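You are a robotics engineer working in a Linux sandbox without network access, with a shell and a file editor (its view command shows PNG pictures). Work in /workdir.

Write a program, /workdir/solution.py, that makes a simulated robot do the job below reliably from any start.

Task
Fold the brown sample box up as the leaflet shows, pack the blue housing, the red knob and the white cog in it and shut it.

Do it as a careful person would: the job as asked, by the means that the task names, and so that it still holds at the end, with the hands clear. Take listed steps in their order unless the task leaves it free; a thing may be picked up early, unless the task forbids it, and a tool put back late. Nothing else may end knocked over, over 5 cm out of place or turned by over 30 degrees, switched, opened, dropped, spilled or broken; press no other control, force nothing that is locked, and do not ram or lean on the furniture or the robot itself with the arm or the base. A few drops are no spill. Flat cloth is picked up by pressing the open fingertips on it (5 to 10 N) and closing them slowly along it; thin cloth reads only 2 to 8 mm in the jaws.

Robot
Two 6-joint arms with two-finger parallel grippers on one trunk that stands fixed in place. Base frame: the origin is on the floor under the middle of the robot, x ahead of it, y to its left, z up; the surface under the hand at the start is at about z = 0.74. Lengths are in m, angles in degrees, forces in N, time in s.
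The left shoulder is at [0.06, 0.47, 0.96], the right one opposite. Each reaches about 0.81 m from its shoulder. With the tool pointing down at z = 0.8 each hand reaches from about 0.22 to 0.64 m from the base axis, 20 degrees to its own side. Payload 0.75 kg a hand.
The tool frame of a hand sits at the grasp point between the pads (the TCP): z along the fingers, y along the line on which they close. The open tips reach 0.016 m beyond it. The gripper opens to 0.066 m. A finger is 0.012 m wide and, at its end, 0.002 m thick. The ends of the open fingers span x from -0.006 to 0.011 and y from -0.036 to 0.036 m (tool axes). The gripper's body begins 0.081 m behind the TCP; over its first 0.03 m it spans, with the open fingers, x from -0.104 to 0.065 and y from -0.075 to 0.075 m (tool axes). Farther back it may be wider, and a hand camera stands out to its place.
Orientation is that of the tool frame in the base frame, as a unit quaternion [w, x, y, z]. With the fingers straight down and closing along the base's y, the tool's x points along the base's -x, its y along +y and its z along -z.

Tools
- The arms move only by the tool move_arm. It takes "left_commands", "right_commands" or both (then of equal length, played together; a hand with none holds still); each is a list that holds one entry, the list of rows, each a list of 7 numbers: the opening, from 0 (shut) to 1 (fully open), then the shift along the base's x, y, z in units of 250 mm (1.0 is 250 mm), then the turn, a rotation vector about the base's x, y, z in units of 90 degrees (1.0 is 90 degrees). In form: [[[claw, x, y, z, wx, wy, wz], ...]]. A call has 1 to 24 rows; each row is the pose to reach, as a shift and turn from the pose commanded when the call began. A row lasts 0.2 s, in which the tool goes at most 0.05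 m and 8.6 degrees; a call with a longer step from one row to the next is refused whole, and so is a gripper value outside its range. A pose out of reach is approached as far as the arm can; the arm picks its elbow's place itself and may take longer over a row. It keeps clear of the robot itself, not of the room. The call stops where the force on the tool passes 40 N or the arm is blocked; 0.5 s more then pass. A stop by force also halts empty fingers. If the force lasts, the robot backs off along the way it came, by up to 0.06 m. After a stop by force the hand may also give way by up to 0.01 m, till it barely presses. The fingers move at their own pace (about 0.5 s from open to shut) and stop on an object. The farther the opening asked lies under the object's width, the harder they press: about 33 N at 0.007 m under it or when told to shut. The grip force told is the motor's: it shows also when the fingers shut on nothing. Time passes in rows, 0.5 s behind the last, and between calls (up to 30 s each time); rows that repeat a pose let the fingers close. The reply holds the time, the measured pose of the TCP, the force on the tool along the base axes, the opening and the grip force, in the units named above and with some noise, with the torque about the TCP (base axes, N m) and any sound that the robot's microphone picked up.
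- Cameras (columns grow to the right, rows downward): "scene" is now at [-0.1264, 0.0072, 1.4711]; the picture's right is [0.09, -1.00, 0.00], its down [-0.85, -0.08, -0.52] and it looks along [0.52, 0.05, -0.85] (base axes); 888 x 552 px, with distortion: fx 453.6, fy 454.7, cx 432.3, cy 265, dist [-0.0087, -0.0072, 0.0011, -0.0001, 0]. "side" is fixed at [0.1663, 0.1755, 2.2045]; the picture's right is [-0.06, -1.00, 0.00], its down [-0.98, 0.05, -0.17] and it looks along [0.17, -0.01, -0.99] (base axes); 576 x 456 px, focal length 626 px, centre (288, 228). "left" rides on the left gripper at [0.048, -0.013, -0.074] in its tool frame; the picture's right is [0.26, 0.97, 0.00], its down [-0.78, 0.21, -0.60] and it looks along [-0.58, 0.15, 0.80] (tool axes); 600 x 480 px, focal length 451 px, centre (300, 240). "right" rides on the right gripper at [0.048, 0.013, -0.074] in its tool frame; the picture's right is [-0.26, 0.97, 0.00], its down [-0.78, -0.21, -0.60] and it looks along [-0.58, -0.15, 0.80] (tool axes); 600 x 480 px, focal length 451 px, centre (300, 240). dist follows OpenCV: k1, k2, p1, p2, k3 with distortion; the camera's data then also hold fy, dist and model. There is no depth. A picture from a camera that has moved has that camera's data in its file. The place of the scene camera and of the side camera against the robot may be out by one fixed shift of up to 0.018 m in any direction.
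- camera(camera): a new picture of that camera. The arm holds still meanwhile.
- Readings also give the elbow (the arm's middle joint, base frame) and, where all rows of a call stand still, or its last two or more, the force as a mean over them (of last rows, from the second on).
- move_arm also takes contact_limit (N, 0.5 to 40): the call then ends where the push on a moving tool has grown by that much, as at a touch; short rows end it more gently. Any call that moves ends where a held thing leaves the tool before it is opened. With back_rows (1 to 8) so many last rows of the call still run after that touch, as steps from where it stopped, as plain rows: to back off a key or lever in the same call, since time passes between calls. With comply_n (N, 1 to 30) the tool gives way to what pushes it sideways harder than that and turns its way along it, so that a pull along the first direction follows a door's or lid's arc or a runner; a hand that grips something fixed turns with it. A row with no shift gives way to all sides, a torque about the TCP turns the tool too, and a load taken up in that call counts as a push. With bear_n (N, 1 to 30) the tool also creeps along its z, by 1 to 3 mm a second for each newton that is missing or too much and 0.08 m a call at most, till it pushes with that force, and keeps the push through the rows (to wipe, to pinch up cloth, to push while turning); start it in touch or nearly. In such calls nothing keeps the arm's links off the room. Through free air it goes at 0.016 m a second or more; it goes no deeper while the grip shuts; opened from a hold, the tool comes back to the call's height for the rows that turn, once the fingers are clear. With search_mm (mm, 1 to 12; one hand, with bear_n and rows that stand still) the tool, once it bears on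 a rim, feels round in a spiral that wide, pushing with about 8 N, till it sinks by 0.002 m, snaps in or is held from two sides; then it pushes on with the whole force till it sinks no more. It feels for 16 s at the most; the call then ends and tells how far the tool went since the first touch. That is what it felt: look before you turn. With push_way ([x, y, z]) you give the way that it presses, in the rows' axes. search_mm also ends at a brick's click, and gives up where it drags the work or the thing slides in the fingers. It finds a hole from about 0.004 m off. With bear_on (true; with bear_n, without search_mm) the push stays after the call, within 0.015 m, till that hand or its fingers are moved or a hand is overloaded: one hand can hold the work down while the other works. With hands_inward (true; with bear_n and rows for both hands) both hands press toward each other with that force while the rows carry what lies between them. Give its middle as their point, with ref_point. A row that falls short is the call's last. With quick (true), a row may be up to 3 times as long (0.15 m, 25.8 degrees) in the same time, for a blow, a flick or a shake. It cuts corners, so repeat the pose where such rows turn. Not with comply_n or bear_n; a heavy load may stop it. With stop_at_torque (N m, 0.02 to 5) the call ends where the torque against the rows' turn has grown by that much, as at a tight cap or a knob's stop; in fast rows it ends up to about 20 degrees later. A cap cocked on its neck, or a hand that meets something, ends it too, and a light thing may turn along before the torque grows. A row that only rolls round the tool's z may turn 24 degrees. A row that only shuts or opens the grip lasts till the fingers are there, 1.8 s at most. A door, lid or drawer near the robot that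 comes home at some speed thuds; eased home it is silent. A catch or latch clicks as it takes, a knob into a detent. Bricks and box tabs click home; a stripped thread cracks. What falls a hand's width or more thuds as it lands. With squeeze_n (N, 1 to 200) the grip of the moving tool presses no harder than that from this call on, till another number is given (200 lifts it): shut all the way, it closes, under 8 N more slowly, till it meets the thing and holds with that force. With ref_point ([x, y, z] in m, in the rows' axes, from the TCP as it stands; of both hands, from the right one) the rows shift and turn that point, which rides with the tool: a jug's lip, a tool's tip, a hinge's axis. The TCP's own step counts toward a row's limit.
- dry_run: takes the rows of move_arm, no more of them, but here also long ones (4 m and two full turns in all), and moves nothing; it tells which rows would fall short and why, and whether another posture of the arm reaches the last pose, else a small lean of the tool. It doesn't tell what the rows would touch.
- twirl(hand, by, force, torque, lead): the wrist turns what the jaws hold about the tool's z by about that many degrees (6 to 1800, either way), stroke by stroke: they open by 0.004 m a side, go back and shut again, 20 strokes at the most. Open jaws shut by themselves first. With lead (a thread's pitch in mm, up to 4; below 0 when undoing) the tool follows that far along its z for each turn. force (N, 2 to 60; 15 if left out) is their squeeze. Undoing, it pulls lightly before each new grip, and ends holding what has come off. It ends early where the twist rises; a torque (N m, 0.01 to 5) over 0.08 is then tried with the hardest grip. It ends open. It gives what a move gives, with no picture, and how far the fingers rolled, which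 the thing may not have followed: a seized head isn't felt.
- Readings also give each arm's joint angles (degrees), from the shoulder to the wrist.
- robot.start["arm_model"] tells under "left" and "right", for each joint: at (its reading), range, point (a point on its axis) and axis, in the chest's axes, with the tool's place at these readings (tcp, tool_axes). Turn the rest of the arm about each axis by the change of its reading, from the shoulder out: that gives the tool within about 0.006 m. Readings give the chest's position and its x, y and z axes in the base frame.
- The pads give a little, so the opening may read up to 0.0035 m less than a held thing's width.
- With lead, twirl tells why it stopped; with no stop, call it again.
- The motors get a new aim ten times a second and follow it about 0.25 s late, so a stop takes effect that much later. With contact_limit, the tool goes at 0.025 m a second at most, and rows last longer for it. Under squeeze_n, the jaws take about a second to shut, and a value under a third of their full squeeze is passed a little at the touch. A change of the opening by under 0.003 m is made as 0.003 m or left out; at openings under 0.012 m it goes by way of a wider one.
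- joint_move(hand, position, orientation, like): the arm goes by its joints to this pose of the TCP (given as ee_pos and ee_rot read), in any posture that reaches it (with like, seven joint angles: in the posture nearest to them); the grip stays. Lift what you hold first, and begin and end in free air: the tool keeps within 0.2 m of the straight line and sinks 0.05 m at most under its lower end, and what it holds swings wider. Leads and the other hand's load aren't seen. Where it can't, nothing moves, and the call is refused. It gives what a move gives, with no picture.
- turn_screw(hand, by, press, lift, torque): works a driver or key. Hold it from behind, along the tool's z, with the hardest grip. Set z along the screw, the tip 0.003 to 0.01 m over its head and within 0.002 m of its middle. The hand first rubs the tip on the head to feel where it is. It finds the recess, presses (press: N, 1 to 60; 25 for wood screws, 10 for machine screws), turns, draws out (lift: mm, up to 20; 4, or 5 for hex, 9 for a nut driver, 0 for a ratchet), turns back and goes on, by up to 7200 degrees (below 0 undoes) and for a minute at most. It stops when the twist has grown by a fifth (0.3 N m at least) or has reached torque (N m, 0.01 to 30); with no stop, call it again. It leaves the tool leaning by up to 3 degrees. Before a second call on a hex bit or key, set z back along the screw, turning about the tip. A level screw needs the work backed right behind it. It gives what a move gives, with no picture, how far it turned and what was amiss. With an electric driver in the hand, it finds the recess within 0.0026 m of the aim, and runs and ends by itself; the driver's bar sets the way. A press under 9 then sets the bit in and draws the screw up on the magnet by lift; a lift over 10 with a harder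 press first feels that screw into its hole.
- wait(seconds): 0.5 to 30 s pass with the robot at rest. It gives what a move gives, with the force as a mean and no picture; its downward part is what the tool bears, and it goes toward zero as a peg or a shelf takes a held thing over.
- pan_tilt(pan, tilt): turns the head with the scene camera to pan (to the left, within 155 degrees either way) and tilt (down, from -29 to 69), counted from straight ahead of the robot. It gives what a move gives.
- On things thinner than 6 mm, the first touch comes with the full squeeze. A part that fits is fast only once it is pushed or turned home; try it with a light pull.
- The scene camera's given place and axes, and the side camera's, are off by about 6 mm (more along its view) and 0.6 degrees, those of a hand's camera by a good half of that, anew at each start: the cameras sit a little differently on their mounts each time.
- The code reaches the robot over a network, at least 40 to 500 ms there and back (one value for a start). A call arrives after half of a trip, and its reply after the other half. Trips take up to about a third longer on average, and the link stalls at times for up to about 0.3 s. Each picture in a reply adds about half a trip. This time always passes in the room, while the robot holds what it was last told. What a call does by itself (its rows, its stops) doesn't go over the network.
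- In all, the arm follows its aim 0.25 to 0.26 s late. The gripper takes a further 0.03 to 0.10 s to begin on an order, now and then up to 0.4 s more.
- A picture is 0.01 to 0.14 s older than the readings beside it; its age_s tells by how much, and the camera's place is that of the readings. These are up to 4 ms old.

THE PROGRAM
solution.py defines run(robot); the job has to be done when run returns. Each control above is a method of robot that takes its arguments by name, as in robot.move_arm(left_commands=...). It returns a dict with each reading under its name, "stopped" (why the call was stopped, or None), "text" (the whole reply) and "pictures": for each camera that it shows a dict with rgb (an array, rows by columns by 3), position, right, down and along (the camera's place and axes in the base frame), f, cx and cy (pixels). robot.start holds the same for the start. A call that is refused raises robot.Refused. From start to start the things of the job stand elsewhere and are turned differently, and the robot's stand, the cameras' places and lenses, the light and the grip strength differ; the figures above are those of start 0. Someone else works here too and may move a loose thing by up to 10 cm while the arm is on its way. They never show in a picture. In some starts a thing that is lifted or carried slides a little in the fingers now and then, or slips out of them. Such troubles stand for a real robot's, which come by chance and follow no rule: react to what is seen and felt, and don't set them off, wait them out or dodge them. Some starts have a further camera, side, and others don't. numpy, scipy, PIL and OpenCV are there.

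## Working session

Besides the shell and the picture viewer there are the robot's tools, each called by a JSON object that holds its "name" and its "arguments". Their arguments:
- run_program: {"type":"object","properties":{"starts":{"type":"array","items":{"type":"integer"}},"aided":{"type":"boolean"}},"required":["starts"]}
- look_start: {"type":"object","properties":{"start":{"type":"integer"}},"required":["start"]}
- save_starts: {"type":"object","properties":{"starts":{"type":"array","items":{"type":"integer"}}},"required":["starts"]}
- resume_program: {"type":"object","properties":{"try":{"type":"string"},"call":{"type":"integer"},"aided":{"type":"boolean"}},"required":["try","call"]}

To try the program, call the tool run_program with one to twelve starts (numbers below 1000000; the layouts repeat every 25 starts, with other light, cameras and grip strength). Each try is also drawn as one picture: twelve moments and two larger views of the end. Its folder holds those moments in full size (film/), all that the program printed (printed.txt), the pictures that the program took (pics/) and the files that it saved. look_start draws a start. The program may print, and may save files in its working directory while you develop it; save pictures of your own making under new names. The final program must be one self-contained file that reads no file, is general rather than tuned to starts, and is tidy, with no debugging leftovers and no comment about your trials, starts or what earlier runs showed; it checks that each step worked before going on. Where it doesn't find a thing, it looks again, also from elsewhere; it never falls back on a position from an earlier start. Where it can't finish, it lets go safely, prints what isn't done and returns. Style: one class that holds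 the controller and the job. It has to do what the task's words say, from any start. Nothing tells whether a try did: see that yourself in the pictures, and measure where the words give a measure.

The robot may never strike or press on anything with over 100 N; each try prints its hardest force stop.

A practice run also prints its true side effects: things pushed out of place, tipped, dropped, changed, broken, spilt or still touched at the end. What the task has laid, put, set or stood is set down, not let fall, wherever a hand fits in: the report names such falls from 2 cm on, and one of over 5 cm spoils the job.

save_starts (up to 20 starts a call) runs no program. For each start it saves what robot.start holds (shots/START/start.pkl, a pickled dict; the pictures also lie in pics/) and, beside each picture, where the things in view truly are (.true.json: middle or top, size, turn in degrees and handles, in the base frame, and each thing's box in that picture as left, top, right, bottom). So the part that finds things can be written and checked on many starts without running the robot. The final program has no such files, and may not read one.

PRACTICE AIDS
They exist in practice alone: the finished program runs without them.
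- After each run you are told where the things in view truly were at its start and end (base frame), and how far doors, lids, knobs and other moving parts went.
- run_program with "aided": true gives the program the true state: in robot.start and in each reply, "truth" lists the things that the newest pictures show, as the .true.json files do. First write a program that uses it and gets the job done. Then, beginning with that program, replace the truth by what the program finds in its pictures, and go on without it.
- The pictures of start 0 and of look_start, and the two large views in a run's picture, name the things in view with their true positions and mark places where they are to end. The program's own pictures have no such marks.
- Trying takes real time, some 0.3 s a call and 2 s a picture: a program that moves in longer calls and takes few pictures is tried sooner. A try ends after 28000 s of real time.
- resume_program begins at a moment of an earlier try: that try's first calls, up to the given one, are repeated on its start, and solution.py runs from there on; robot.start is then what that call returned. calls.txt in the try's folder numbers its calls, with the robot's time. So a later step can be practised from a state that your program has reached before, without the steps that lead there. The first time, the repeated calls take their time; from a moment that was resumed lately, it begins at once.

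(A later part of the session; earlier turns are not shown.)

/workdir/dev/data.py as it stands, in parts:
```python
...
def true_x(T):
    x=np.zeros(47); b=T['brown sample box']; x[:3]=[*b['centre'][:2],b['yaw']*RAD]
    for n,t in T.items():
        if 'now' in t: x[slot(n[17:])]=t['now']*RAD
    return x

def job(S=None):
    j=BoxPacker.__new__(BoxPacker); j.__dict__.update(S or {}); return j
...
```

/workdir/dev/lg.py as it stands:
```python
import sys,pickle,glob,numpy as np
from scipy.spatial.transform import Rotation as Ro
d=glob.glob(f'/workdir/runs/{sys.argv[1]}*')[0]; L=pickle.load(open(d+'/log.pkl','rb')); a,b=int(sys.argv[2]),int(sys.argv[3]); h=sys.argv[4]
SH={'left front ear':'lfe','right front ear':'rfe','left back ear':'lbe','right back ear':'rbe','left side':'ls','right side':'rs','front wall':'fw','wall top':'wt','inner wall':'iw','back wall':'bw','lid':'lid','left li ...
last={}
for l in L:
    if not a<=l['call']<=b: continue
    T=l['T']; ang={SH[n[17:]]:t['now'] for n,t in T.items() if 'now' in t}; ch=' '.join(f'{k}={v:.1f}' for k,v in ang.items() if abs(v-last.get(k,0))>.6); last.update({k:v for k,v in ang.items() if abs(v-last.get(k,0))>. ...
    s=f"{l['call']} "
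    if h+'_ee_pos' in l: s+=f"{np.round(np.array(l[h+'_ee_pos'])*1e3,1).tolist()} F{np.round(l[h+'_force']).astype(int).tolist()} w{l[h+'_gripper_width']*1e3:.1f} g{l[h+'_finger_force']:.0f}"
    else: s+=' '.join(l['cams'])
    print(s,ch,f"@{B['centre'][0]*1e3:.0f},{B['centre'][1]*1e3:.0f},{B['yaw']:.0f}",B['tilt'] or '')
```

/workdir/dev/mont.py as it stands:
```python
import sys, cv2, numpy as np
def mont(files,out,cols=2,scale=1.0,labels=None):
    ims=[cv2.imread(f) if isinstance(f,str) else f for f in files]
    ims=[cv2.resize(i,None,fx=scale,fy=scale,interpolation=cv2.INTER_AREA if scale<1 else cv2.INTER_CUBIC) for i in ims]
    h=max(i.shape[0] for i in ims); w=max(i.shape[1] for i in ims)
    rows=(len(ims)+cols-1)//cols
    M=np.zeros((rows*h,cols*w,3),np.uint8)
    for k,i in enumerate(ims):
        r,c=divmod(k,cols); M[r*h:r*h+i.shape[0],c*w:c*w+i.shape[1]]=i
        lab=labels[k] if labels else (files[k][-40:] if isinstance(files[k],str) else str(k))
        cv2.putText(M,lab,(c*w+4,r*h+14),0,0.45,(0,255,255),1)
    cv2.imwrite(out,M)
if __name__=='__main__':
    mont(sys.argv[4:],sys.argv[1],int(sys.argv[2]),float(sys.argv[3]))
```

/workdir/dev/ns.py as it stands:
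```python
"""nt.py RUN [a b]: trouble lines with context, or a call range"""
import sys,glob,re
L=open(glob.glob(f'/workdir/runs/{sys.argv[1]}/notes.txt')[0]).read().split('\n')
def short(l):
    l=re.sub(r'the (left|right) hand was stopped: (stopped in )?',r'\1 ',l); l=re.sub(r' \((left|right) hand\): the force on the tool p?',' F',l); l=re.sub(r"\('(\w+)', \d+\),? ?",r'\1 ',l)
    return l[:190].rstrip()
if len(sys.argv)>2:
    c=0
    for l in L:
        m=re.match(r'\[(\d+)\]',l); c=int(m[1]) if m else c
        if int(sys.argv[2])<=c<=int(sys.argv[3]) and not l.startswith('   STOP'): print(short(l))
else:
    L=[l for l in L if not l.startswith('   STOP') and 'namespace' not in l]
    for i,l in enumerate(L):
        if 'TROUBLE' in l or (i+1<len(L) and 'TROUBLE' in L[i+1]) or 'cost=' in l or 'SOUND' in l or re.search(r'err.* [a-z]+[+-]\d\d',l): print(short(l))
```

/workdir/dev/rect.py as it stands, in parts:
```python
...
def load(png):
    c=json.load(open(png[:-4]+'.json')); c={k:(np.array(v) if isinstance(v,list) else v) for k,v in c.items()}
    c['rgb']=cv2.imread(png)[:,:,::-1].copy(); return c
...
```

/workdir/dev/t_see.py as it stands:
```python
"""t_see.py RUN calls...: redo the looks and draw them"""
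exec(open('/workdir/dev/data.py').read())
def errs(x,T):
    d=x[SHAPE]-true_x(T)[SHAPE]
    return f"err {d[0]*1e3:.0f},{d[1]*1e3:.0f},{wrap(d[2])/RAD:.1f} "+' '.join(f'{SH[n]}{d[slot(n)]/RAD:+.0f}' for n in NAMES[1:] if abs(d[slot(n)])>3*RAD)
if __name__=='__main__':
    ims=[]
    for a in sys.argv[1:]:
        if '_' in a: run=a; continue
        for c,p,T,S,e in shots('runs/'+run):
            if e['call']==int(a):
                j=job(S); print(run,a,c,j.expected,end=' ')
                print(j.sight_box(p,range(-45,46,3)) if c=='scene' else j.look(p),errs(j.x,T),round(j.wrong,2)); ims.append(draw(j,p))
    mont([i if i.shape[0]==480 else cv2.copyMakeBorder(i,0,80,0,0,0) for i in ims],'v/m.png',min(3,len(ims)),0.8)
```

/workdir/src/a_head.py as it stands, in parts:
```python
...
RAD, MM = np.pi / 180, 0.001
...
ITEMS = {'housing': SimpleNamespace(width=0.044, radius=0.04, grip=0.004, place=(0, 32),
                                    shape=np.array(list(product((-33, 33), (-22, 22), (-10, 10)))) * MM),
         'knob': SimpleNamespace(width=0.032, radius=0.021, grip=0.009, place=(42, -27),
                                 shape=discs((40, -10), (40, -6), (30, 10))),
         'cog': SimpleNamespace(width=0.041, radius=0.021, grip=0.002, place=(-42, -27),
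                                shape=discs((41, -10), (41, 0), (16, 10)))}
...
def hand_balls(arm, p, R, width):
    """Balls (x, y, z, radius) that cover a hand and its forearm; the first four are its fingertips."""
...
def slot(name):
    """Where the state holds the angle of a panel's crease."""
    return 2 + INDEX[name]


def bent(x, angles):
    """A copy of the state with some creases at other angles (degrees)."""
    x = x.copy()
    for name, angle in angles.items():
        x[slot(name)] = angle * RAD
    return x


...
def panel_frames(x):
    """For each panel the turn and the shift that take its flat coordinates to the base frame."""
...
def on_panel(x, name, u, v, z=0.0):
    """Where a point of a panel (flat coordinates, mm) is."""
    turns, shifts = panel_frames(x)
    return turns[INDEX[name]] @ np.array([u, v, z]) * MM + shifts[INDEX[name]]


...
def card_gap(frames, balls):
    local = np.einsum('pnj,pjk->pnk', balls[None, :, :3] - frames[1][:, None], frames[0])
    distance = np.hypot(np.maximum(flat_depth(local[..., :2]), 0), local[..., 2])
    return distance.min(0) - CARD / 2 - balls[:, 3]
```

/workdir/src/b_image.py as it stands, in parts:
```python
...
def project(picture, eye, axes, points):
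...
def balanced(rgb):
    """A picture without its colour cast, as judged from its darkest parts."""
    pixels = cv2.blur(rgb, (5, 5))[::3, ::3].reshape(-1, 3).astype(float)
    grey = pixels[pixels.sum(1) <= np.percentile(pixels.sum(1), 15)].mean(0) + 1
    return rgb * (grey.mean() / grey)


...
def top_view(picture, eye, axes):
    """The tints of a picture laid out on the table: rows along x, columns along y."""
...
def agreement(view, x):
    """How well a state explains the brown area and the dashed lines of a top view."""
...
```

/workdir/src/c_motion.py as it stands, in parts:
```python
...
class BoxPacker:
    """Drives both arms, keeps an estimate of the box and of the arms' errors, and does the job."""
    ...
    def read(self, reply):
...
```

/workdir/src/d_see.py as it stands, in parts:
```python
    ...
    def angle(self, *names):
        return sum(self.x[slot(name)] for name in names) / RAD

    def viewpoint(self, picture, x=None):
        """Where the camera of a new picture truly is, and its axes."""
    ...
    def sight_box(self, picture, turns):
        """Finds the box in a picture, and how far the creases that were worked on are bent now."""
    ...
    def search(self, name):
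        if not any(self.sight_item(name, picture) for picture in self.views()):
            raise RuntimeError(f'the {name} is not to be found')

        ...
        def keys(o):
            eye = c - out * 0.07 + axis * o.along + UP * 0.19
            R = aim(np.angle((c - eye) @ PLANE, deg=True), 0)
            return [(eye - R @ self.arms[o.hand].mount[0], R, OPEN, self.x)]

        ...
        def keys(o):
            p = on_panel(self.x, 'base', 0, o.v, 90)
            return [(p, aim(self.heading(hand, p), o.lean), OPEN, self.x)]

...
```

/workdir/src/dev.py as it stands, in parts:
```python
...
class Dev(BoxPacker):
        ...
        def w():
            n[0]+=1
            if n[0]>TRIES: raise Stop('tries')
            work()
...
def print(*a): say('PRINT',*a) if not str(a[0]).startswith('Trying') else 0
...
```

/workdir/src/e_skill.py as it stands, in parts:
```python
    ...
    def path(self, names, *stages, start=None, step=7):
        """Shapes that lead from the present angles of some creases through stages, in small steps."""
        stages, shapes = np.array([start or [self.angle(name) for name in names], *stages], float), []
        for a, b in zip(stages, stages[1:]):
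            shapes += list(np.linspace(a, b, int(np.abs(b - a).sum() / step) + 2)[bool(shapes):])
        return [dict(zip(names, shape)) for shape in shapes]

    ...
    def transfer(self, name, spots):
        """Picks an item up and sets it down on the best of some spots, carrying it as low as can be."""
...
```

```bash
cd /workdir && cat dev/it.py | head -20; python3 dev/it.py 083_start107 0 900 | grep -i hous | head -20; sed -n '173,$p' runs/083_start108/notes.txt | cut -c1-170; python3 dev/t_see.py 083_start107 787 811 842 894 898 >/dev/null
```

```text
import sys,pickle,glob
L=pickle.load(open(glob.glob(f'/workdir/runs/{sys.argv[1]}*')[0]+'/log.pkl','rb')); last={}
for l in L:
    for n in('blue housing','red knob','white cog'):
        t=l['T'].get(n)
        if t and int(sys.argv[2])<=l['call']<=int(sys.argv[3]):
            v=([round(c*1e3) for c in t['centre']],t.get('tilt'))
            if last.get(n)!=v: print(l['call'],n.split()[1],*v,end='; ')
            last[n]=v
print()
1 housing [308, 486, 750] 0; 1 knob [380, -238, 750] 0; 1 cog [311, -189, 750] 0; 25 cog [311, -188, 751] 1; 26 cog [385, -418, 765] 1; 27 cog [385, -420, 764] 1; 28 cog [386, -420, 757] 1; 29 cog [387, -420, 756] 1; 30 cog [387, -419, 750] 1; 31 cog [387, -419, 750] 0; 32 cog [387, -420, 750] 0; 116 knob [417, -170, 750] 0; 117 knob [424, -157, 750] 0; 137 knob [425, -158, 750] 0; 138 knob [505, -391, 768] 1; 139 knob [506, -391, 762] 1; 140 knob [506, -391, 761] 1; 141 knob [506, -391, 754] 1; 142 knob [503, -392, 750] 0; 144 knob [505, -391, 754] 0; 145 knob [505, -391, 750] 0; 733 housing [305, 488, 750] 0; 734 housing [346, 251, 934] 0; 735 housing [393, 8, 768] 37; 736 housing [393, 8, 768] 36; 737 housing [393, 9, 768] 37; 738 housing [378, 9, 750] 0; 744 housing [376, 8, 750]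 0; 759 housing [371, 4, 750] 0; 760 housing [413, 206, 768] 0; 761 housing [412, 209, 766] 1; 762 housing [413, 212, 764] 0; 763 housing [415, 210, 759] 0; 764 housing [416, 210, 758] 0; 765 housing [416, 210, 752] 0; 766 housing [416, 211, 750] 0; 803 housing [415, 212, 750] 0; 804 housing [422, 214, 750] 0; 829 housing [423, 214, 750] 0; 830 housing [401, 124, 962] 1; 831 housing [385, -4, 781] 3; 832 housing [385, -5, 781] 2; 833 housing [385, -4, 781] 2; 834 housing [387, -9, 780] 4; 836 housing [377, -1, 779] 1; 837 housing [372, -1, 763] 18; 850 housing [372, 5, 763] 11; 851 housing [373, 6, 758] 5; 852 housing [374, 7, 753] 1; 853 housing [373, 7, 754] 1; 854 housing [374, 3, 754] 1; 855 housing [402, 239, 861] 2; 856 housing [404, 244, 842] 2; 857 housing [404, 244, 844] 2; 858 housing [404, 245, 843] 1; 859 housing [406, 247, 760] 1; 860 housing [406, 248, 758] 1; 861 housing [406, 247, 753] 0; 863 housing [404, 249, 754] 1; 864 housing [404, 245, 763] 14; 865 housing [404, 242, 766] 15; 866 housing [404, 242, 765] 15; 877 housing [220, 283, 762] 24; 878 housing [226, 290, 750] 0; 
== 20 [776] pack the cog
[786] floor 0.2 at 0/6 right r:e-0,-2,0 F-5,-2,10 w50 @382,-43,-2 
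[787] held r:e-0,-2,-0 F-3,-1,18 w50 @382,-43,-2 
[787] pinned r:e-0,-2,-0 F-3,-1,18 w50 @382,-43,-2 
[793] lid l:e2,3,6 F-13,18,9 w0 r:e-0,-3,-0 F-3,-3,17 w50 wt=82 iw=97 bw=90 lid=61 @382,-43,-2 
[816] backed l:e1,2,-0 F-7,7,5 w0 r:e3,-0,2 F-0,-2,4 w50 fl=52 lbe=90 rbe=90 @382,-43,-2 
[819] tuck l:e3,1,-0 F-9,8,6 w0 r:e1,3,5 F9,8,-2 w51 lid=65 fl=79 @382,-44,-2 
[821] tuck l:e3,1,-0 F-4,9,2 w0 r:e1,5,6 F9,7,-1 w51 fl=96 @382,-44,-2 
[823] tuck l:e4,1,-0 F-2,7,3 w0 r:e2,6,7 F-6,-9,4 w51 lid=67 fl=116 @383,-45,-2 
[825] tuck l:e3,1,-0 F-0,7,3 w0 r:e2,6,7 F10,6,-4 w51 lid=72 fl=118 @383,-45,-2 
[827] tuck l:e3,0,-0 F-2,5,3 w0 r:e2,6,7 F-8,-10,3 w51 lid=75 fl=114 @383,-45,-2 
[829] tuck l:e3,0,-0 F-1,6,3 w0 r:e3,3,6 F-7,-11,2 w51 lid=66 fl=121 @383,-46,-1 
[831] tuck l:e3,0,-0 F-3,7,1 w0 r:e1,5,9 F9,6,-3 w51 lid=70 fl=123 @383,-46,-2 
[833] tuck l:e2,-0,-0 F-3,6,1 w0 r:e1,6,6 F0,-2,6 w51 lid=73 fl=118 @383,-46,-2 
[835] tuck l:e2,-1,-0 F-2,7,0 w0 r:e2,4,8 F-6,-10,3 w51 lid=64 fl=128 @383,-47,-1 
[837] tuck l:e2,-1,-0 F0,4,1 w0 r:e0,9,11 F9,8,-3 w51 bw=89 lid=66 @383,-47,-2 
[839] tuck l:e1,-1,-0 F2,3,1 w0 r:e-0,10,11 F-0,0,6 w51 lid=70 @383,-47,-2 
[841] tuck l:e-3,-4,-0 F-1,2,1 w0 r:e-0,12,11 F-7,-7,3 w52 bw=90 lid=73 fl=126 @383,-50,-2 
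[843] tuck l:e1,-2,-0 F-2,4,3 w0 r:e0,14,15 F-9,-9,10 w53 bw=87 lid=77 @383,-50,-2 
[845] eased l:e0,-1,-1 F-3,2,2 w0 r:e2,4,3 F-7,-8,2 w66 bw=90 lid=83 fl=96 @385,-55,-2 
[846] peak l:e0,-1,-1 F-4,1,2 w0 r:e0,1,-1 F1,2,5 w66 lid=89 fl=91 @385,-56,-2 
[848] free l:e0,-1,-1 F-4,2,2 w0 r:e2,2,6 F2,1,-6 w66 bw=87 lid=87 @385,-56,-2 
   item housing scene None [ 0.38 -0.02  0.75]
   item knob scene None [ 0.42 -0.08  0.75]
   item cog scene None [ 0.34 -0.08  0.75]
[853] survey @385,-56,-2 err 4,6,0.6 lid+9 fl-41 lbe-5 rbe-5 w0.03
== 21 [853] shut the lid
PRINT The box is folded, packed and shut.
```

View /workdir/v/m.png

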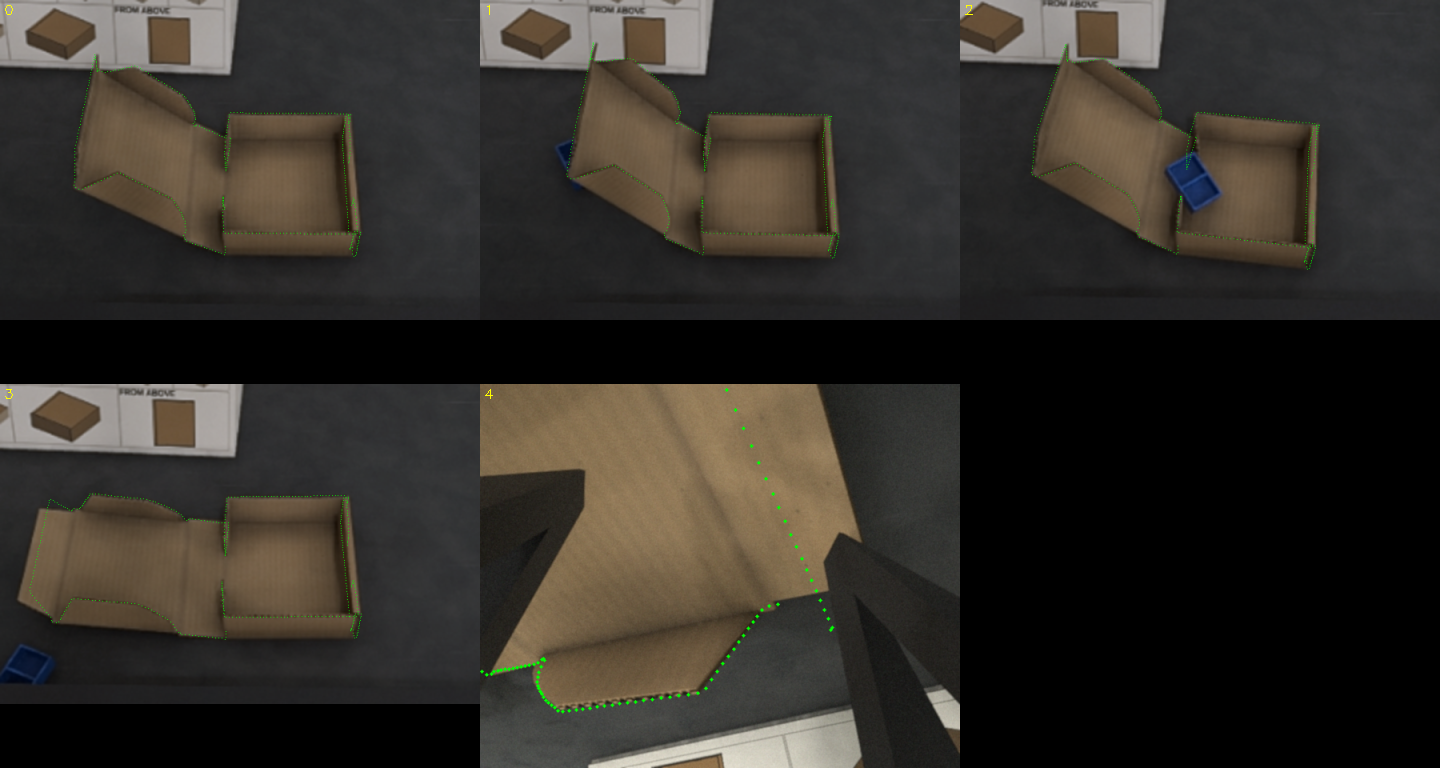

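```bash
cd /workdir && python3 dev/ns.py 083_start107 715 786 | cut -c1-200; python3 dev/lg.py 083_start107 724 745 left;  python3 dev/t_see.py 083_start107 $(python3 dev/lg.py 083_start107 720 756 left | grep -E "scene|left" | cut -d' ' -f1)
```

```text
[720] survey bw=41 lid=6 @384,-27,-1 err -1,-3,-1.2 lid+4 w0.01
== 14 [720] raise the back wall
[731] floor -0.9 at 0/6 left l:e-1,1,-1 F1,-1,19 w66 @384,-27,-1
[733] gripped l:e-2,3,-0 F1,0,-2 w44 @384,-27,-1
[741] floor -2.1 at 0/6 left l:e-5,1,-2 F1,2,19 w44 bw=53 lid=10 fl=59 @311,-226,-24
[742] set down l:e-5,1,-1 F4,-3,13 w44 @311,-226,-24
[747] survey bw=58 @310,-232,-25 err -19,-37,-0.4 bw-20 fl-10 w0.18
[757] floor -0.9 at 0/6 left l:e-3,-0,-1 F-3,5,9 w65 bw=34 lid=8 fl=64 @299,-272,-25
[759] gripped l:e-5,-2,-2 F-2,5,1 w44 fl=61 @299,-274,-25
[766] floor -1.8 at 0/6 left l:e1,1,-2 F-2,1,9 w44 fl=59 @299,-274,-25
[767] set down l:e1,1,-1 F-6,5,5 w44 @299,-274,-25
   item housing left None [0.42 0.21 0.75]
[772] survey @299,-274,-25 err -1,2,-0.8 fl-6 w0.00
[781] clamped r:e1,1,2 F5,2,-0 w2 @299,-273,-26
   item housing scene None [0.42 0.21 0.75]
724 [292.0, 465.5, 824.4] F[-7, 0, 2] w65.7 g0 lfe=89.6 bw=40.9 lid=5.5 rbe=88.4 ls=89.8 rw=102.3 fw=89.6 wt=78.7 iw=100.4 lbe=87.9 lw=101.5 fl=51.2 rs=91.0 rfe=89.6 @384,-27,-1 
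725 left  @384,-27,-1 
726 [308.8, 486.0, 789.7] F[-6, -2, 4] w65.7 g0  @384,-27,-1 
727 [311.1, 486.5, 793.6] F[8, 0, -5] w65.7 g0  @384,-27,-1 
728 [307.6, 488.1, 790.1] F[1, -1, 4] w65.7 g0  @384,-27,-1 
729 [308.5, 486.6, 761.1] F[2, 0, 4] w65.7 g0  @384,-27,-1 
730 [308.1, 486.8, 755.9] F[-3, -1, 14] w66.0 g1  @384,-27,-1 
731 [308.1, 486.9, 755.8] F[1, -1, 19] w66.0 g0  @384,-27,-1 
732 [307.9, 488.0, 758.9] F[0, -1, -6] w65.7 g0  @384,-27,-1 
733 [308.0, 488.8, 759.3] F[1, 0, -2] w43.5 g18  @384,-27,-1 
734 [352.3, 251.3, 958.5] F[-8, 6, -4] w43.5 g18  @384,-27,-1 
735 [394.9, 4.8, 789.9] F[-10, 16, 6] w43.8 g17 bw=54.5 lid=10.4 fl=59.3 @311,-226,-24 
736 [394.8, 4.9, 789.5] F[12, -11, 11] w43.5 g18  @311,-226,-24 
737 [394.5, 5.3, 789.6] F[3, 3, 12] w43.5 g18  @311,-226,-24 
738 [381.7, 3.1, 768.4] F[4, -4, 9] w43.5 g17 bw=53.5 @311,-226,-24 
739 [381.7, 3.0, 768.4] F[4, -4, 11] w43.5 g17  @311,-226,-24 
740 [382.1, 2.6, 767.3] F[3, -3, 18] w43.5 g18  @311,-226,-24 
741 [381.5, 3.0, 762.5] F[1, 2, 19] w43.5 g17 bw=52.6 @311,-226,-24 
742 [381.5, 3.0, 762.4] F[4, -3, 13] w43.5 g17  @311,-226,-24 
743 [378.5, 3.5, 755.9] F[5, -5, 10] w53.7 g1 bw=51.9 @311,-226,-24 
744 [373.4, 0.4, 823.8] F[0, 0, -7] w53.7 g0 bw=58.3 @312,-230,-26 1
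745 left  @311,-232,-25 
083_start107 720 scene {'back wall': (0, 50, 90), 'lid': (0, 6, 90)} True err -1,-3,-1.2 wt+3 bw-4 lid+4 rbe-3 0.01
083_start107 721 scene {} True err -1,-4,-1.1 wt+3 bw-3 lid+4 rbe-3 0.01
083_start107 725 left {} True err -1,-3,-1.2 wt+3 bw-4 lid+4 rbe-3 0.0
083_start107 745 left {} False err 72,202,22.8 wt+3 bw-21 fl-10 rbe-3 0.83
083_start107 747 scene {} True err -19,-37,-0.4 wt+3 bw-20 fl-10 rbe-3 0.18
083_start107 751 left {} True err -19,-37,-0.4 wt+3 lid+3 fl-10 rbe-3 0.06
```

View /workdir/v/m.png

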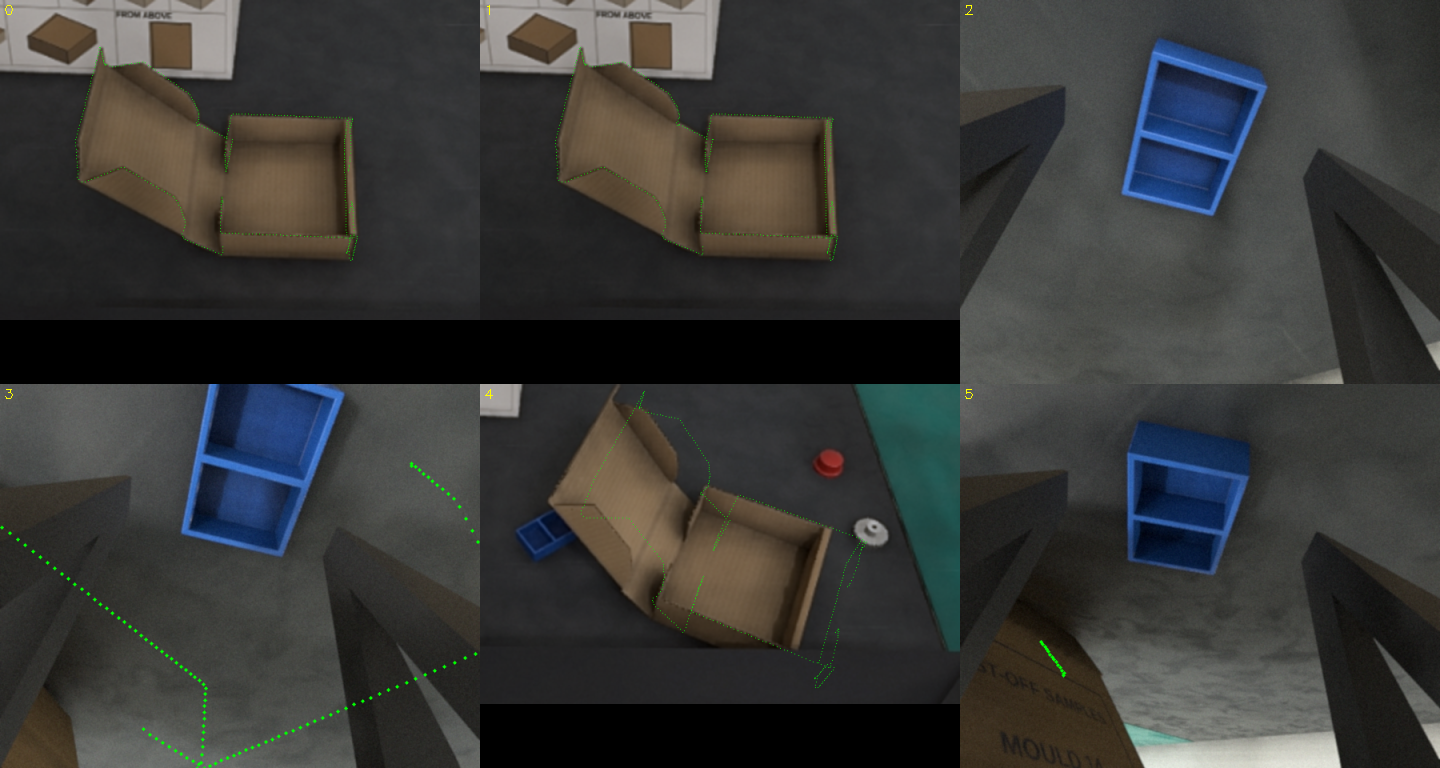

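```bash
cd /workdir && cat > dev/sh.py <<'E'
import sys,glob,re,pickle
for d in sorted(sum((glob.glob(f'/workdir/runs/{a}_*') for a in sys.argv[1:]),[])):
    cur={};out=[];n=0;mx=0;on=False
    for l in open(d+'/notes.txt'):
        if 'SOUND' in l and on: out.append('CLICK')
        if not l.startswith('['): continue
        cur.update({k:int(v) for k,v in re.findall(r' (\w+)=(-?\d+)',l)})
        e=[m for m in re.findall(r':e-?\d+,-?\d+,(-?\d+) F-?\d+,-?\d+,(-?\d+) w(\d+)',l) if int(m[2])>30]
        if '] tuck' in l:
            n+=1; mx=max(mx,cur['fl']); on=True
            if n==5: out.append(f"t5 lag{e[0][0]} {cur['bw']+cur['lid']} fl{cur['fl']}")
            last=f"last lag{e[0][0]} {cur['bw']+cur['lid']} fl{cur['fl']}"
        if on and re.search(r'\] (eased|peak|free)',l): out.append((f'n{n} max{mx} {last} | ' if 'eased' in l else '')+f"{l.split()[1][0]} {'z'+e[0][0] if 'free' not in l else ''} {cur['bw']}+{cur['lid']}")
        if on and '] survey' in l: out.append(' '.join(re.findall(r'(?:bw|lid)[+-]\d+',l))); on=False
    if out: print(d[14:].replace('_start','_'),' | '.join(out))
E
python3 dev/sh.py 075 076 079 083; grep -h "\] survey" runs/07[4569]_*/notes.txt runs/083*/notes.txt | grep -oE "w0\.[0-9]+$" | sort | uniq -c | tr '\n' ' '
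```

```text
075_27 t5 lag4 165 fl110 | n7 max116 last lag3 173 fl102 | e z-0 89+88 | p z-4 89+93 | f  89+93 | 
075_28 t5 lag5 165 fl106 | n7 max113 last lag4 171 fl102 | e z0 90+86 | p z-3 89+92 | f  89+92 | lid+5
075_31 t5 lag6 163 fl116 | n13 max130 last lag15 163 fl127 | e z0 90+85 | p z-5 90+92 | f  88+92 | lid+5
075_55 t5 lag5 163 fl117 | n7 max119 last lag5 172 fl111 | e z0 89+86 | p z-3 89+91 | f  89+91 | bw-6 lid+5
075_59 t5 lag5 166 fl101 | n7 max106 last lag5 173 fl95 | e z1 88+89 | p z-3 88+94 | f  88+94 | bw-11
076_30 t5 lag4 167 fl110 | n7 max115 last lag3 173 fl98 | e z-1 90+87 | p z-3 90+92 | f  89+92 | lid+5
076_32 t5 lag2 166 fl106 | n7 max109 last lag2 172 fl95 | e z-1 89+88 | p z-5 89+93 | f  89+93 | bw-4 lid+5
076_34 t5 lag4 167 fl108 | n7 max114 last lag3 173 fl96 | e z-0 90+88 | p z-4 88+93 | f  88+93 | bw-6
076_51 t5 lag5 163 fl118 | n7 max118 last lag7 169 fl113 | e z0 88+85 | p z-3 88+90 | f  88+90 | bw-5 lid+7
076_53 t5 lag3 165 fl107 | n7 max114 last lag2 173 fl95 | e z-1 88+89 | p z-5 88+94 | f  88+94 | 
076_54 t5 lag3 167 fl108 | n7 max114 last lag3 173 fl98 | e z-1 88+89 | p z-5 88+94 | f  88+94 | lid+5
076_57 t5 lag2 166 fl104 | n7 max107 last lag3 171 fl92 | e z0 86+88 | p z-5 88+93 | f  88+93 | bw-5 lid+5
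076_58 t5 lag3 166 fl112 | n7 max116 last lag3 173 fl105 | e z-2 90+87 | p z-6 90+93 | f  90+93 | lid+4
076_60 t5 lag4 166 fl106 | n7 max114 last lag5 172 fl96 | e z0 90+86 | p z-4 90+91 | f  90+91 | 
079_56 t5 lag3 165 fl112 | n7 max116 last lag3 173 fl105 | e z-1 88+88 | p z-6 88+94 | f  88+94 | bw-6
079_61 t5 lag4 166 fl104 | n7 max111 last lag5 172 fl94 | e z0 87+89 | p z-4 87+93 | f  87+93 | 
079_62 t5 lag5 163 fl120 | n7 max120 last lag8 169 fl120 | e z2 87+86 | p z-4 90+91 | f  88+91 | lid+6
079_75 t5 lag4 165 fl106 | n7 max112 last lag4 172 fl95 | e z-1 88+88 | p z-4 88+93 | f  88+93 | lid+5
079_77 t5 lag5 166 fl107 | n7 max112 last lag5 172 fl97 | e z2 88+88 | p z-4 88+94 | f  88+94 | bw-4
079_78 t5 lag4 165 fl109 | n7 max116 last lag3 172 fl100 | e z-0 90+86 | p z-4 90+92 | f  90+92 | 
079_81 t5 lag3 166 fl111 | n7 max116 last lag3 173 fl104 | e z-1 90+87 | p z-5 90+92 | f  90+92 | bw-5
079_84 t5 lag2 166 fl103 | n7 max108 last lag2 173 fl94 | e z-2 89+90 | p z-5 89+93 | f  89+93 | bw-6
079_86 t5 lag4 165 fl109 | n7 max112 last lag5 171 fl102 | e z0 90+86 | p z-3 88+92 | f  88+92 | lid+4
083_100 t5 lag2 166 fl105 | n7 max111 last lag2 173 fl96 | e z-2 88+88 | p z-6 88+94 | f  88+94 | 
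083_102 t5 lag3 166 fl110 | n7 max116 last lag2 173 fl100 | e z-1 90+87 | p z-5 89+93 | f  89+93 | bw-6
083_104 t5 lag2 167 fl104 | n7 max109 last lag3 171 fl92 | e z-2 87+89 | p z-6 87+93 | f  87+93 | 
083_105 t5 lag2 167 fl100 | n7 max108 last lag4 172 fl97 | e z-2 90+88 | p z-6 90+93 | f  90+93 | 
083_108 t5 lag7 165 fl114 | n13 max128 last lag15 164 fl126 | e z3 90+83 | p z-1 90+89 | f  87+87 | lid+9
083_110 t5 lag3 165 fl117 | n7 max120 last lag4 172 fl108 | e z-2 88+89 | p z-5 89+93 | f  88+93 | 
     50 w0.00     583 w0.01     414 w0.02     396 w0.03     100 w0.04      21 w0.05       9 w0.06       8 w0.07       2 w0.08       1 w0.09       1 w0.10       1 w0.11       1 w0.12       1 w0.16       1 w0.18       1 w0.20 
```

```bash
cd /workdir && cat > dev/t_end.py <<'E'
exec(open('/workdir/dev/data.py').read())
ims=[]
for d in sorted(sum((glob.glob(f'runs/{a}*') for a in sys.argv[1:]),[])):
    if '== 21' not in open(d+'/notes.txt').read() and '== 18 ' not in open(d+'/notes.txt').read(): continue
    L=[e for e in pickle.load(open(d+'/log.pkl','rb')) if e['state'] is not None]; e=L[-1]
    f=sorted(glob.glob(d+'/pics/*.png'),key=lambda f:int(os.path.basename(f).split('_')[0]))[-1]
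    p=dict(e['cams']['scene'],rgb=balanced(cv2.imread(f)[...,::-1].copy()),camera='scene'); j=job(pickle.loads(e['state'])); j.items={}
    if not j.sight_box(p,range(-45,46,3)) or j.angle('back wall','lid')<160: continue
    v=top_view(p,*j.viewpoint(p)); t=true_x(e['T'])
    s=np.array([agreement(v,bent(j.x,{'back wall':89,'lid':a,'lid flap':88})) for a in range(77,96,2)])
    print(d[5:],round((t[slot('back wall')]+t[slot('lid')])/RAD),(s-s.max()).round().astype(int))
    j.x[2]+=0; im=np.clip(p['rgb']*1.5,0,255).astype(np.uint8)[...,::-1]; c=project(p,*j.viewpoint(p),on_panel(j.x,'base',0,0,30)[None])[0].astype(int)
    ims.append(cv2.resize(im[c[1]-65:c[1]+65,c[0]-65:c[0]+65],None,fx=3,fy=3,interpolation=cv2.INTER_CUBIC))
cv2.imwrite('v/m.png',np.hstack(ims[-3:]))
E
python3 dev/t_end.py 076_start5 079 083
```

```text
076_start51 178 [-651 -505 -391 -265 -163  -74  -18   -5    0  -18]
076_start53 182 [-540 -408 -305 -196  -92  -28   -2   -1    0   -1]
076_start54 182 [-591 -472 -363 -258 -130  -43   -5   -4    0   -3]
076_start57 181 [-570 -462 -346 -243 -122  -28   -4    0    0   -4]
076_start58 181 [-601 -466 -359 -238 -119  -42   -5   -2    0   -2]
079_start56 182 [-567 -436 -330 -208 -113  -34   -3   -2    0    0]
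079_start61 181 [-611 -464 -353 -239 -118  -41   -3   -2    0   -1]
079_start62 180 [-618 -499 -387 -282 -146  -52   -9   -1    0   -8]
079_start75 181 [-632 -492 -376 -258 -126  -48  -10   -4    0  -11]
079_start77 182 [-495 -379 -270 -167  -59   -4    0   -6   -9  -12]
079_start78 181 [-646 -502 -391 -272 -146  -53  -11   -6    0   -4]
079_start81 181 [-623 -485 -365 -239 -139  -51  -12   -7    0   -3]
079_start84 182 [-558 -418 -305 -195  -93  -23   -3   -2    0   -1]
079_start86 181 [-579 -442 -336 -226 -117  -38   -7   -4    0   -3]
083_start100 182 [-666 -519 -406 -285 -148  -58  -11  -10    0   -9]
083_start102 181 [-589 -448 -336 -224 -111  -36   -5   -3   -1    0]
083_start104 182 [-594 -459 -341 -228 -127  -49  -10   -8   -2    0]
083_start105 182 [-549 -421 -308 -199 -107  -31   -5   -4    0   -1]
083_start108 174 [-529 -382 -271 -149  -52    0  -16  -11   -8   -9]
083_start110 180 [-644 -507 -394 -276 -152  -62  -12   -8    0   -4]
```

View /workdir/v/m.png

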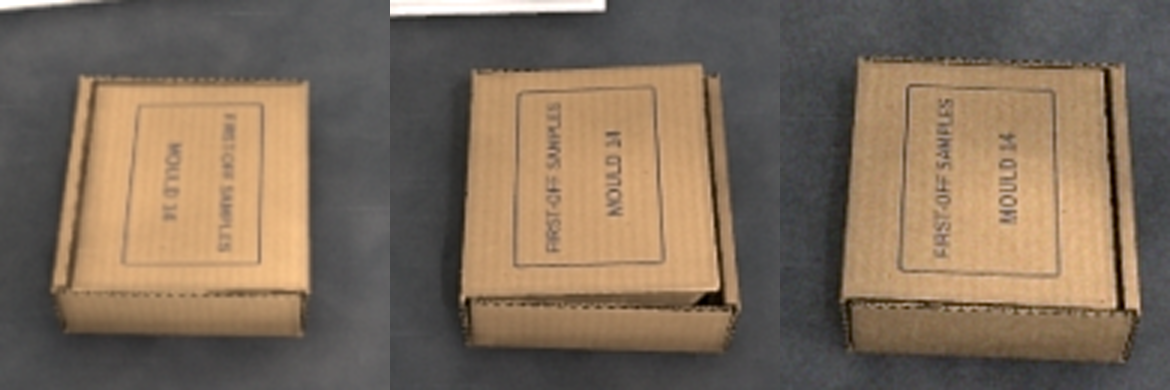

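```bash
cd /workdir && for d in runs/07[4569]_* runs/083_*; do grep "\] tuck" $d/notes.txt | head -5 | sed -E 's/ [lr]:e[^ ]* F[^ ]* w0//; s/.*:e-?[0-9]+,-?[0-9]+,(-?[0-9]+) .*/\1/' | tr '\n' ' '; echo -n "| "; done; echo; grep -h "\] floor" runs/07[4569]_*/notes.txt runs/083*/notes.txt -A1 | grep -B1 "set down" | grep -oE "floor -?[0-9]+" | sort -k2 -n | uniq -c | tr '\n' ' '; grep  "\] survey" runs/07[69]_*/notes.txt runs/083*/notes.txt | grep -E "w0\.(0[6-9]|[12])" | cut -c1-150
```

```text
2 2 3 5 5 | -0 -0 2 4 4 | -0 1 1 3 3 | | 2 2 3 5 4 | 0 2 3 3 4 | 1 2 2 5 6 | 1 2 2 4 3 | 0 1 2 4 3 | 1 3 5 6 4 | 1 3 3 5 4 | 2 3 3 5 5 | 1 2 4 5 6 | 0 2 3 6 5 | | 1 3 3 5 5 | 1 2 3 4 4 | 1 3 2 3 2 | 1 2 3 4 4 | | 1 3 4 5 5 | -0 1 2 5 3 | -1 1 3 4 3 | 1 2 3 5 2 | -1 -0 2 4 3 | 2 2 2 4 4 | | -1 1 2 3 3 | 2 3 4 6 4 | 3 4 5 6 5 | 1 3 4 5 4 | 1 3 4 6 5 | 1 3 3 5 4 | -0 0 2 3 3 | -0 2 2 4 2 | 1 2 3 4 4 | -1 1 1 4 2 | | -0 2 2 5 3 | -0 1 2 4 2 | -0 1 1 3 2 | | 5 6 7 7 7 | 0 2 3 5 3 | 
      1 floor -7       2 floor -6       3 floor -5       8 floor -4      12 floor -3      30 floor -2      23 floor -1      10 floor -0      17 floor 0      19 floor 1      11 floor 2       3 floor 3       3 floor 4       1 floor 5       1 floor 10       1 floor 11       1 floor 12       1 floor 17       1 floor 27 runs/079_start61/notes.txt:[6] survey @296,-30,18 err 11,7,-0.4  w0.09
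runs/079_start61/notes.txt:[13] survey @296,-30,18 err 7,5,-0.5  w0.06
runs/079_start61/notes.txt:[45] survey @271,-37,16 err 9,4,-0.2  w0.08
runs/079_start61/notes.txt:[46] survey @271,-37,16 err 9,4,-0.2  w0.08
runs/079_start61/notes.txt:[66] survey @273,-33,17 err 7,3,-0.4  w0.07
runs/079_start61/notes.txt:[85] survey @271,-12,21 err 6,3,-0.7  w0.07
runs/079_start61/notes.txt:[106] survey @274,-7,23 err 5,3,-1.3  w0.07
runs/079_start61/notes.txt:[127] survey @255,-13,17 err 6,3,-0.7  w0.07
runs/079_start61/notes.txt:[146] survey @260,-6,19 err 6,3,-1.0  w0.07
runs/079_start61/notes.txt:[166] survey @259,16,23 err 5,2,-0.7  w0.07
runs/079_start61/notes.txt:[189] survey @246,-10,20 err 2,3,-0.9  w0.07
runs/079_start61/notes.txt:[210] survey @250,-4,21 err 2,3,-0.2  w0.06
runs/079_start61/notes.txt:[228] survey @255,5,24 err 2,3,-0.9  w0.06
runs/079_start61/notes.txt:[259] survey rs=11 @255,5,24 err 3,3,-0.6  w0.06
runs/079_start61/notes.txt:[298] survey @255,4,24 err 2,2,-0.9  w0.06
runs/079_start61/notes.txt:[321] survey @255,4,24 err 2,2,-0.9  w0.06
runs/083_start105/notes.txt:[48] survey ls=10 @344,165,177 err 3,-3,1.1  w0.06
runs/083_start105/notes.txt:[903] survey @378,45,178 err 0,-8,0.5 fl-40 w0.06
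runs/083_start107/notes.txt:[747] survey bw=58 @310,-232,-25 err -19,-37,-0.4 bw-20 fl-10 w0.18
runs/083_start107/notes.txt:[868] survey fl=14 @364,-71,-7 t5 err -5,12,16.2 bw+28 lid+6 fl+43 rbe-4 w0.10
runs/083_start107/notes.txt:[882] survey bw=5 lid=4 fl=18 rw=100 @377,-16,1 err -6,7,6.9 bw+20 fl+39 w0.07
```

```bash
cd /workdir && python3 dev/sh.py 074 | cut -c1-120; grep "\] floor" runs/07[4569]_*/notes.txt runs/083*/notes.txt -A1 | grep -B1 "set down" | grep -E "floor [1-9][0-9]" | cut -c1-150; grep -h "\] tuck" runs/07[0-3]*/notes.txt | wc -l; python3 dev/sh.py 070 071 072 073 069 068 2>&1| cut -c1-120
```

```text
074_25 t5 lag5 163 fl105 | n7 max111 last lag4 171 fl94 | e z-0 88+87 | p z-4 88+91 | f  88+91 | bw-4 lid+6
074_26 t5 lag4 165 fl104 | n7 max109 last lag3 171 fl95 | e z-0 88+88 | p z-5 88+93 | f  88+93 | lid+5
074_27 t5 lag3 168 fl100 | n7 max106 last lag2 176 fl94 | e z-3 88+92 | p z-3 88+95 | f  88+95 | 
074_29 t5 lag4 164 fl100 | n7 max106 last lag5 170 fl95 | e z-1 88+87 | p z-4 88+92 | f  88+92 | 
074_31 t5 lag4 166 fl102 | n7 max110 last lag4 173 fl97 | e z-1 90+86 | p z-4 90+91 | f  90+91 | bw-10 lid+7
074_33 t5 lag6 163 fl112 | n10 max123 last lag9 168 fl120 | e z-1 89+85 | p z-5 90+91 | f  88+91 | lid+7
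074_35 t5 lag3 166 fl103 | n7 max110 last lag3 172 fl96 | e z-1 90+86 | p z-4 90+91 | f  90+91 | 
074_36 t5 lag3 165 fl107 | n7 max114 last lag4 171 fl97 | e z-1 90+87 | p z-5 90+92 | f  90+92 | bw-5 lid+5
074_37 t5 lag4 165 fl103 | n7 max108 last lag5 171 fl98 | e z1 88+86 | p z-4 88+92 | f  88+92 | 
runs/076_start32/notes.txt:[764] floor 11.5 at 6/0 right r:e3,2,5 F-2,-1,3 w32 @381,-35,0 
runs/076_start53/notes.txt:[805] floor 17.6 at 6/0 right r:e4,8,12 F2,2,5 w32 @381,-38,0 
runs/076_start60/notes.txt:[755] floor 12.8 at 6/0 right r:e1,4,7 F-11,-8,13 w31 @386,-40,-2 
runs/083_start107/notes.txt:[835] floor 27.4 at 6/0 left l:e5,-7,21 F-4,6,28 w44 rs=92 rbe=119 @363,-70,-7 
runs/083_start110/notes.txt:[798] floor 10.3 at 0/0 right r:e2,4,10 F-7,-7,14 w31 wt=84 iw=96 @384,-41,-2 
70
068_1 t5 lag1 165 fl118 | n5 max118 last lag1 165 fl118 | e z-3 90+77 | p z-1 90+87 | f  85+67 | bw-28 lid-12
069_1 t5 lag-0 178 fl2 | n7 max2 last lag2 178 fl2 | e z-2 90+86 | p z-1 90+88 | f  90+73 | bw-42
070_1 t5 lag8 163 fl84 | n7 max86 last lag3 171 fl58 | e z1 90+85 | p z0 90+86 | f  86+68 | bw-37 | n14 max92 last lag4 
071_0 t5 lag3 165 fl104 | n7 max109 last lag4 172 fl95 | e z-1 88+87 | p z-5 88+92 | f  88+92 | bw-5 lid+5
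071_11 t5 lag4 165 fl103 | n7 max109 last lag5 170 fl95 | e z0 88+88 | p z-3 88+92 | f  88+92 | lid+4
071_3 t5 lag4 165 fl102 | n7 max108 last lag5 171 fl97 | e z0 88+87 | p z-3 88+92 | f  88+92 | lid+5
071_5 t5 lag5 162 fl119 | n7 max121 last lag7 168 fl119 | e z0 88+85 | p z-3 88+90 | f  88+90 | 
071_7 t5 lag3 164 fl112 | n7 max112 last lag3 170 fl101 | e z-0 89+85 | p z-4 89+90 | f  89+90 | 
071_8 t5 lag4 166 fl109 | n7 max114 last lag3 172 fl99 | e z-1 90+87 | p z-4 90+92 | f  90+92 | bw-8 lid+5
071_9 t5 lag4 167 fl106 | n7 max111 last lag4 174 fl95 | e z1 90+89 | p z-3 90+93 | f  88+93 | 
072_12 t5 lag3 166 fl103 | n7 max110 last lag4 172 fl94 | e z-0 89+88 | p z-4 89+93 | f  89+93 | lid+5
```

```bash
cd /workdir && python3 dev/it.py 076_start53 795 810; python3 dev/it.py 083_start110 790 803; cat > dev/t_tr.py <<'E'
exec(open('/workdir/dev/data.py').read())
class Done(Exception): pass
for d in sys.argv[1:]:
  for step,name in((14,'housing'),(15,'knob'),(16,'cog')):
    out=[]
    for touching in (None,0.004,0.0):
        j=job(pickle.load(open(f'runs/{d}/state_{step}.pkl','rb')))
        def choose(keys,dislike,**k):
            if touching is not None: k['touching']=touching
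            o=BoxPacker.choose(j,keys,dislike,**k); p,R,w,x=keys(o)[1]; g=card_gap(panel_frames(x),hand_balls(j.arms[o.hand],p,R,w))
            out.append(f'{o.hand[0]} turn {o.turn} spin {o.spin} lean {o.lean} cost {o.cost:.1f} gap {g[:10].min()*1e3:.0f}/{g[10:].min()*1e3:.0f}'); raise Done
        j.choose=choose
        try: j.transfer(name,[on_panel(j.x,'base',*ITEMS[name].place,1.5)])
        except Done: pass
    print(d[4:],name,' | '.join(out))
E
python3 dev/t_tr.py 076_start53 083_start110 083_start102 083_start105
```

```text
795 housing [381, -3, 753] 0; 795 knob [422, -126, 819] 4; 795 cog [429, -303, 750] 0; 796 knob [427, -70, 791] 4; 797 knob [426, -67, 795] 4; 798 knob [427, -68, 795] 4; 799 knob [428, -68, 764] 4; 800 knob [428, -67, 763] 4; 801 knob [428, -68, 756] 4; 802 knob [426, -67, 753] 0; 803 knob [403, -404, 791] 2; 804 knob [404, -404, 771] 2; 805 knob [404, -404, 769] 2; 806 knob [403, -407, 780] 1; 807 knob [403, -408, 750] 0; 
790 housing [379, -4, 753] 0; 790 knob [674, -168, 750] 0; 790 cog [393, -425, 750] 0; 793 knob [674, -167, 750] 0; 794 knob [429, -71, 788] 1; 795 knob [427, -71, 787] 1; 796 knob [429, -69, 760] 1; 797 knob [429, -68, 760] 1; 798 knob [430, -66, 760] 0; 799 knob [426, -71, 763] 1; 800 knob [426, -71, 753] 0; 
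start53 housing l turn 0 spin 0 lean 10 cost 0.5 gap 6/25 | l turn 0 spin 0 lean 10 cost 0.5 gap 6/25 | l turn 0 spin 0 lean 10 cost 0.5 gap 6/25
start53 knob r turn 0 spin 0 lean 0 cost 0.1 gap 10/40 | r turn 0 spin 0 lean 0 cost 0.1 gap 10/40 | r turn 0 spin 0 lean 0 cost 0.1 gap 10/40
start53 cog r turn 0 spin 0 lean 0 cost 0.0 gap 3/32 | r turn 0 spin 0 lean -10 cost 0.4 gap 4/42 | r turn 0 spin 0 lean -10 cost 0.8 gap 4/42
start110 housing l turn 0 spin 0 lean 10 cost 1.8 gap 6/25 | l turn 0 spin 0 lean 10 cost 1.8 gap 6/25 | l turn 0 spin 0 lean 10 cost 1.8 gap 6/25
start110 knob r turn 0 spin 40 lean 40 cost 3.4 gap -7/22 | r turn 0 spin -65 lean 40 cost 3.6 gap 11/19 | r turn 0 spin -65 lean 40 cost 3.6 gap 11/19
start110 cog r turn 0 spin 0 lean 0 cost 0.0 gap 3/32 | r turn 0 spin 0 lean 0 cost 0.1 gap 3/32 | r turn 0 spin 0 lean -10 cost 0.4 gap 4/42
start102 housing l turn 0 spin 0 lean 10 cost 0.4 gap 6/43 | l turn 0 spin 0 lean 10 cost 0.4 gap 6/43 | l turn 0 spin 0 lean 10 cost 0.4 gap 6/43
start102 knob r turn 0 spin 20 lean 20 cost 1.1 gap 5/27 | r turn 0 spin 40 lean 20 cost 1.3 gap 10/31 | r turn 30 spin 40 lean 30 cost 1.7 gap 11/16
start102 cog r turn 60 spin 0 lean 30 cost 1.8 gap 5/31 | r turn 60 spin 0 lean 30 cost 1.8 gap 5/31 | r turn 60 spin 0 lean 30 cost 1.8 gap 5/31
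start105 housing l turn 0 spin 0 lean 10 cost 0.8 gap 6/43 | l turn 0 spin 0 lean 10 cost 0.8 gap 6/43 | l turn 0 spin 0 lean 10 cost 0.8 gap 6/43
start105 knob r turn 90 spin 0 lean 20 cost 1.2 gap 3/17 | r turn 90 spin 20 lean 20 cost 1.3 gap 5/26 | r turn 90 spin 20 lean 20 cost 1.8 gap 5/26
start105 cog r turn 60 spin 0 lean 30 cost 1.6 gap 5/30 | r turn 60 spin 0 lean 30 cost 1.6 gap 5/30 | r turn 60 spin 0 lean 30 cost 1.6 gap 5/30
```

```bash
cd /workdir && cat > dev/jump.py <<'E'
import sys,pickle,glob,re,numpy as np,os
for d in sorted(glob.glob('runs/07[1-9]_*')+glob.glob('runs/083_*')):
    if not os.path.exists(d+'/state_1.pkl'): continue
    L=pickle.load(open(d+'/log.pkl','rb')); last={}; out=[]; lastp=None
    for l in L:
        for n in('brown sample box','blue housing','red knob','white cog'):
            t=l['T'].get(n)
            if not t: continue
            c=np.array(t['centre'])
            if n in last and np.linalg.norm(c-last[n])>.02 and c[2]<.756 and last[n][2]<.756:
                P=[(np.array(e[h+'_ee_pos']),e[h+'_finger_force']) for e in (l,lastp) if e and 'left_ee_pos' in e for h in('left','right')]
                near=[p for p,f in P if p[2]<(.80 if 'box' in n else .78) and min(np.linalg.norm((p-q)[:2]) for q in(c,last[n]))<(.4 if 'box' in n else .08)]
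                if not near: out.append(f"{l['call']} {n.split()[-1]} {np.linalg.norm(c-last[n])*1e3:.0f} (hand {min(np.linalg.norm(p-last[n]) for p,f in P)*1e3:.0f})")
            last[n]=c
        if 'left_ee_pos' in l: lastp=l
    if out: print(d[5:],*out,sep='; ')
E
python3 dev/jump.py
```

```text
074_start25; 77 cog 62 (hand 43); 78 cog 20 (hand 76)
076_start32; 733 knob 79 (hand 44)
076_start34; 847 cog 83 (hand 75)
079_start84; 217 knob 61 (hand 38)
083_start102; 680 housing 62 (hand 81); 681 housing 25 (hand 112)
083_start104; 15 cog 56 (hand 77)
083_start107; 116 knob 77 (hand 41); 819 box 37 (hand 271)
```

```bash
cd /workdir && grep "TROUBLE.*carry" runs/07[1-9]_*/notes.txt runs/083*/notes.txt | cut -c6-120; ls -d runs/07[1-9]_*/state_17.pkl runs/083*/state_17.pkl | wc -l; python3 dev/it.py 083_start100 97 125
```

```text
071_start11/notes.txt:[633] TROUBLE  row 6 (left): the held thing left the tool; the commanded pose is now <pack tr
083_start100/notes.txt:[99] TROUBLE  row 10 (right): the held thing left the tool; the commanded pose is n <fold_si
083_start107/notes.txt:[804] TROUBLE  row 5 (left): the held thing left the tool; the commanded pose is now <pack t
30
97 housing [398, 533, 750] 0; 97 knob [351, -314, 750] 0; 97 cog [512, -243, 750] 0; 98 cog [512, -241, 750] 0; 99 cog [472, -316, 750] 0; 
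```

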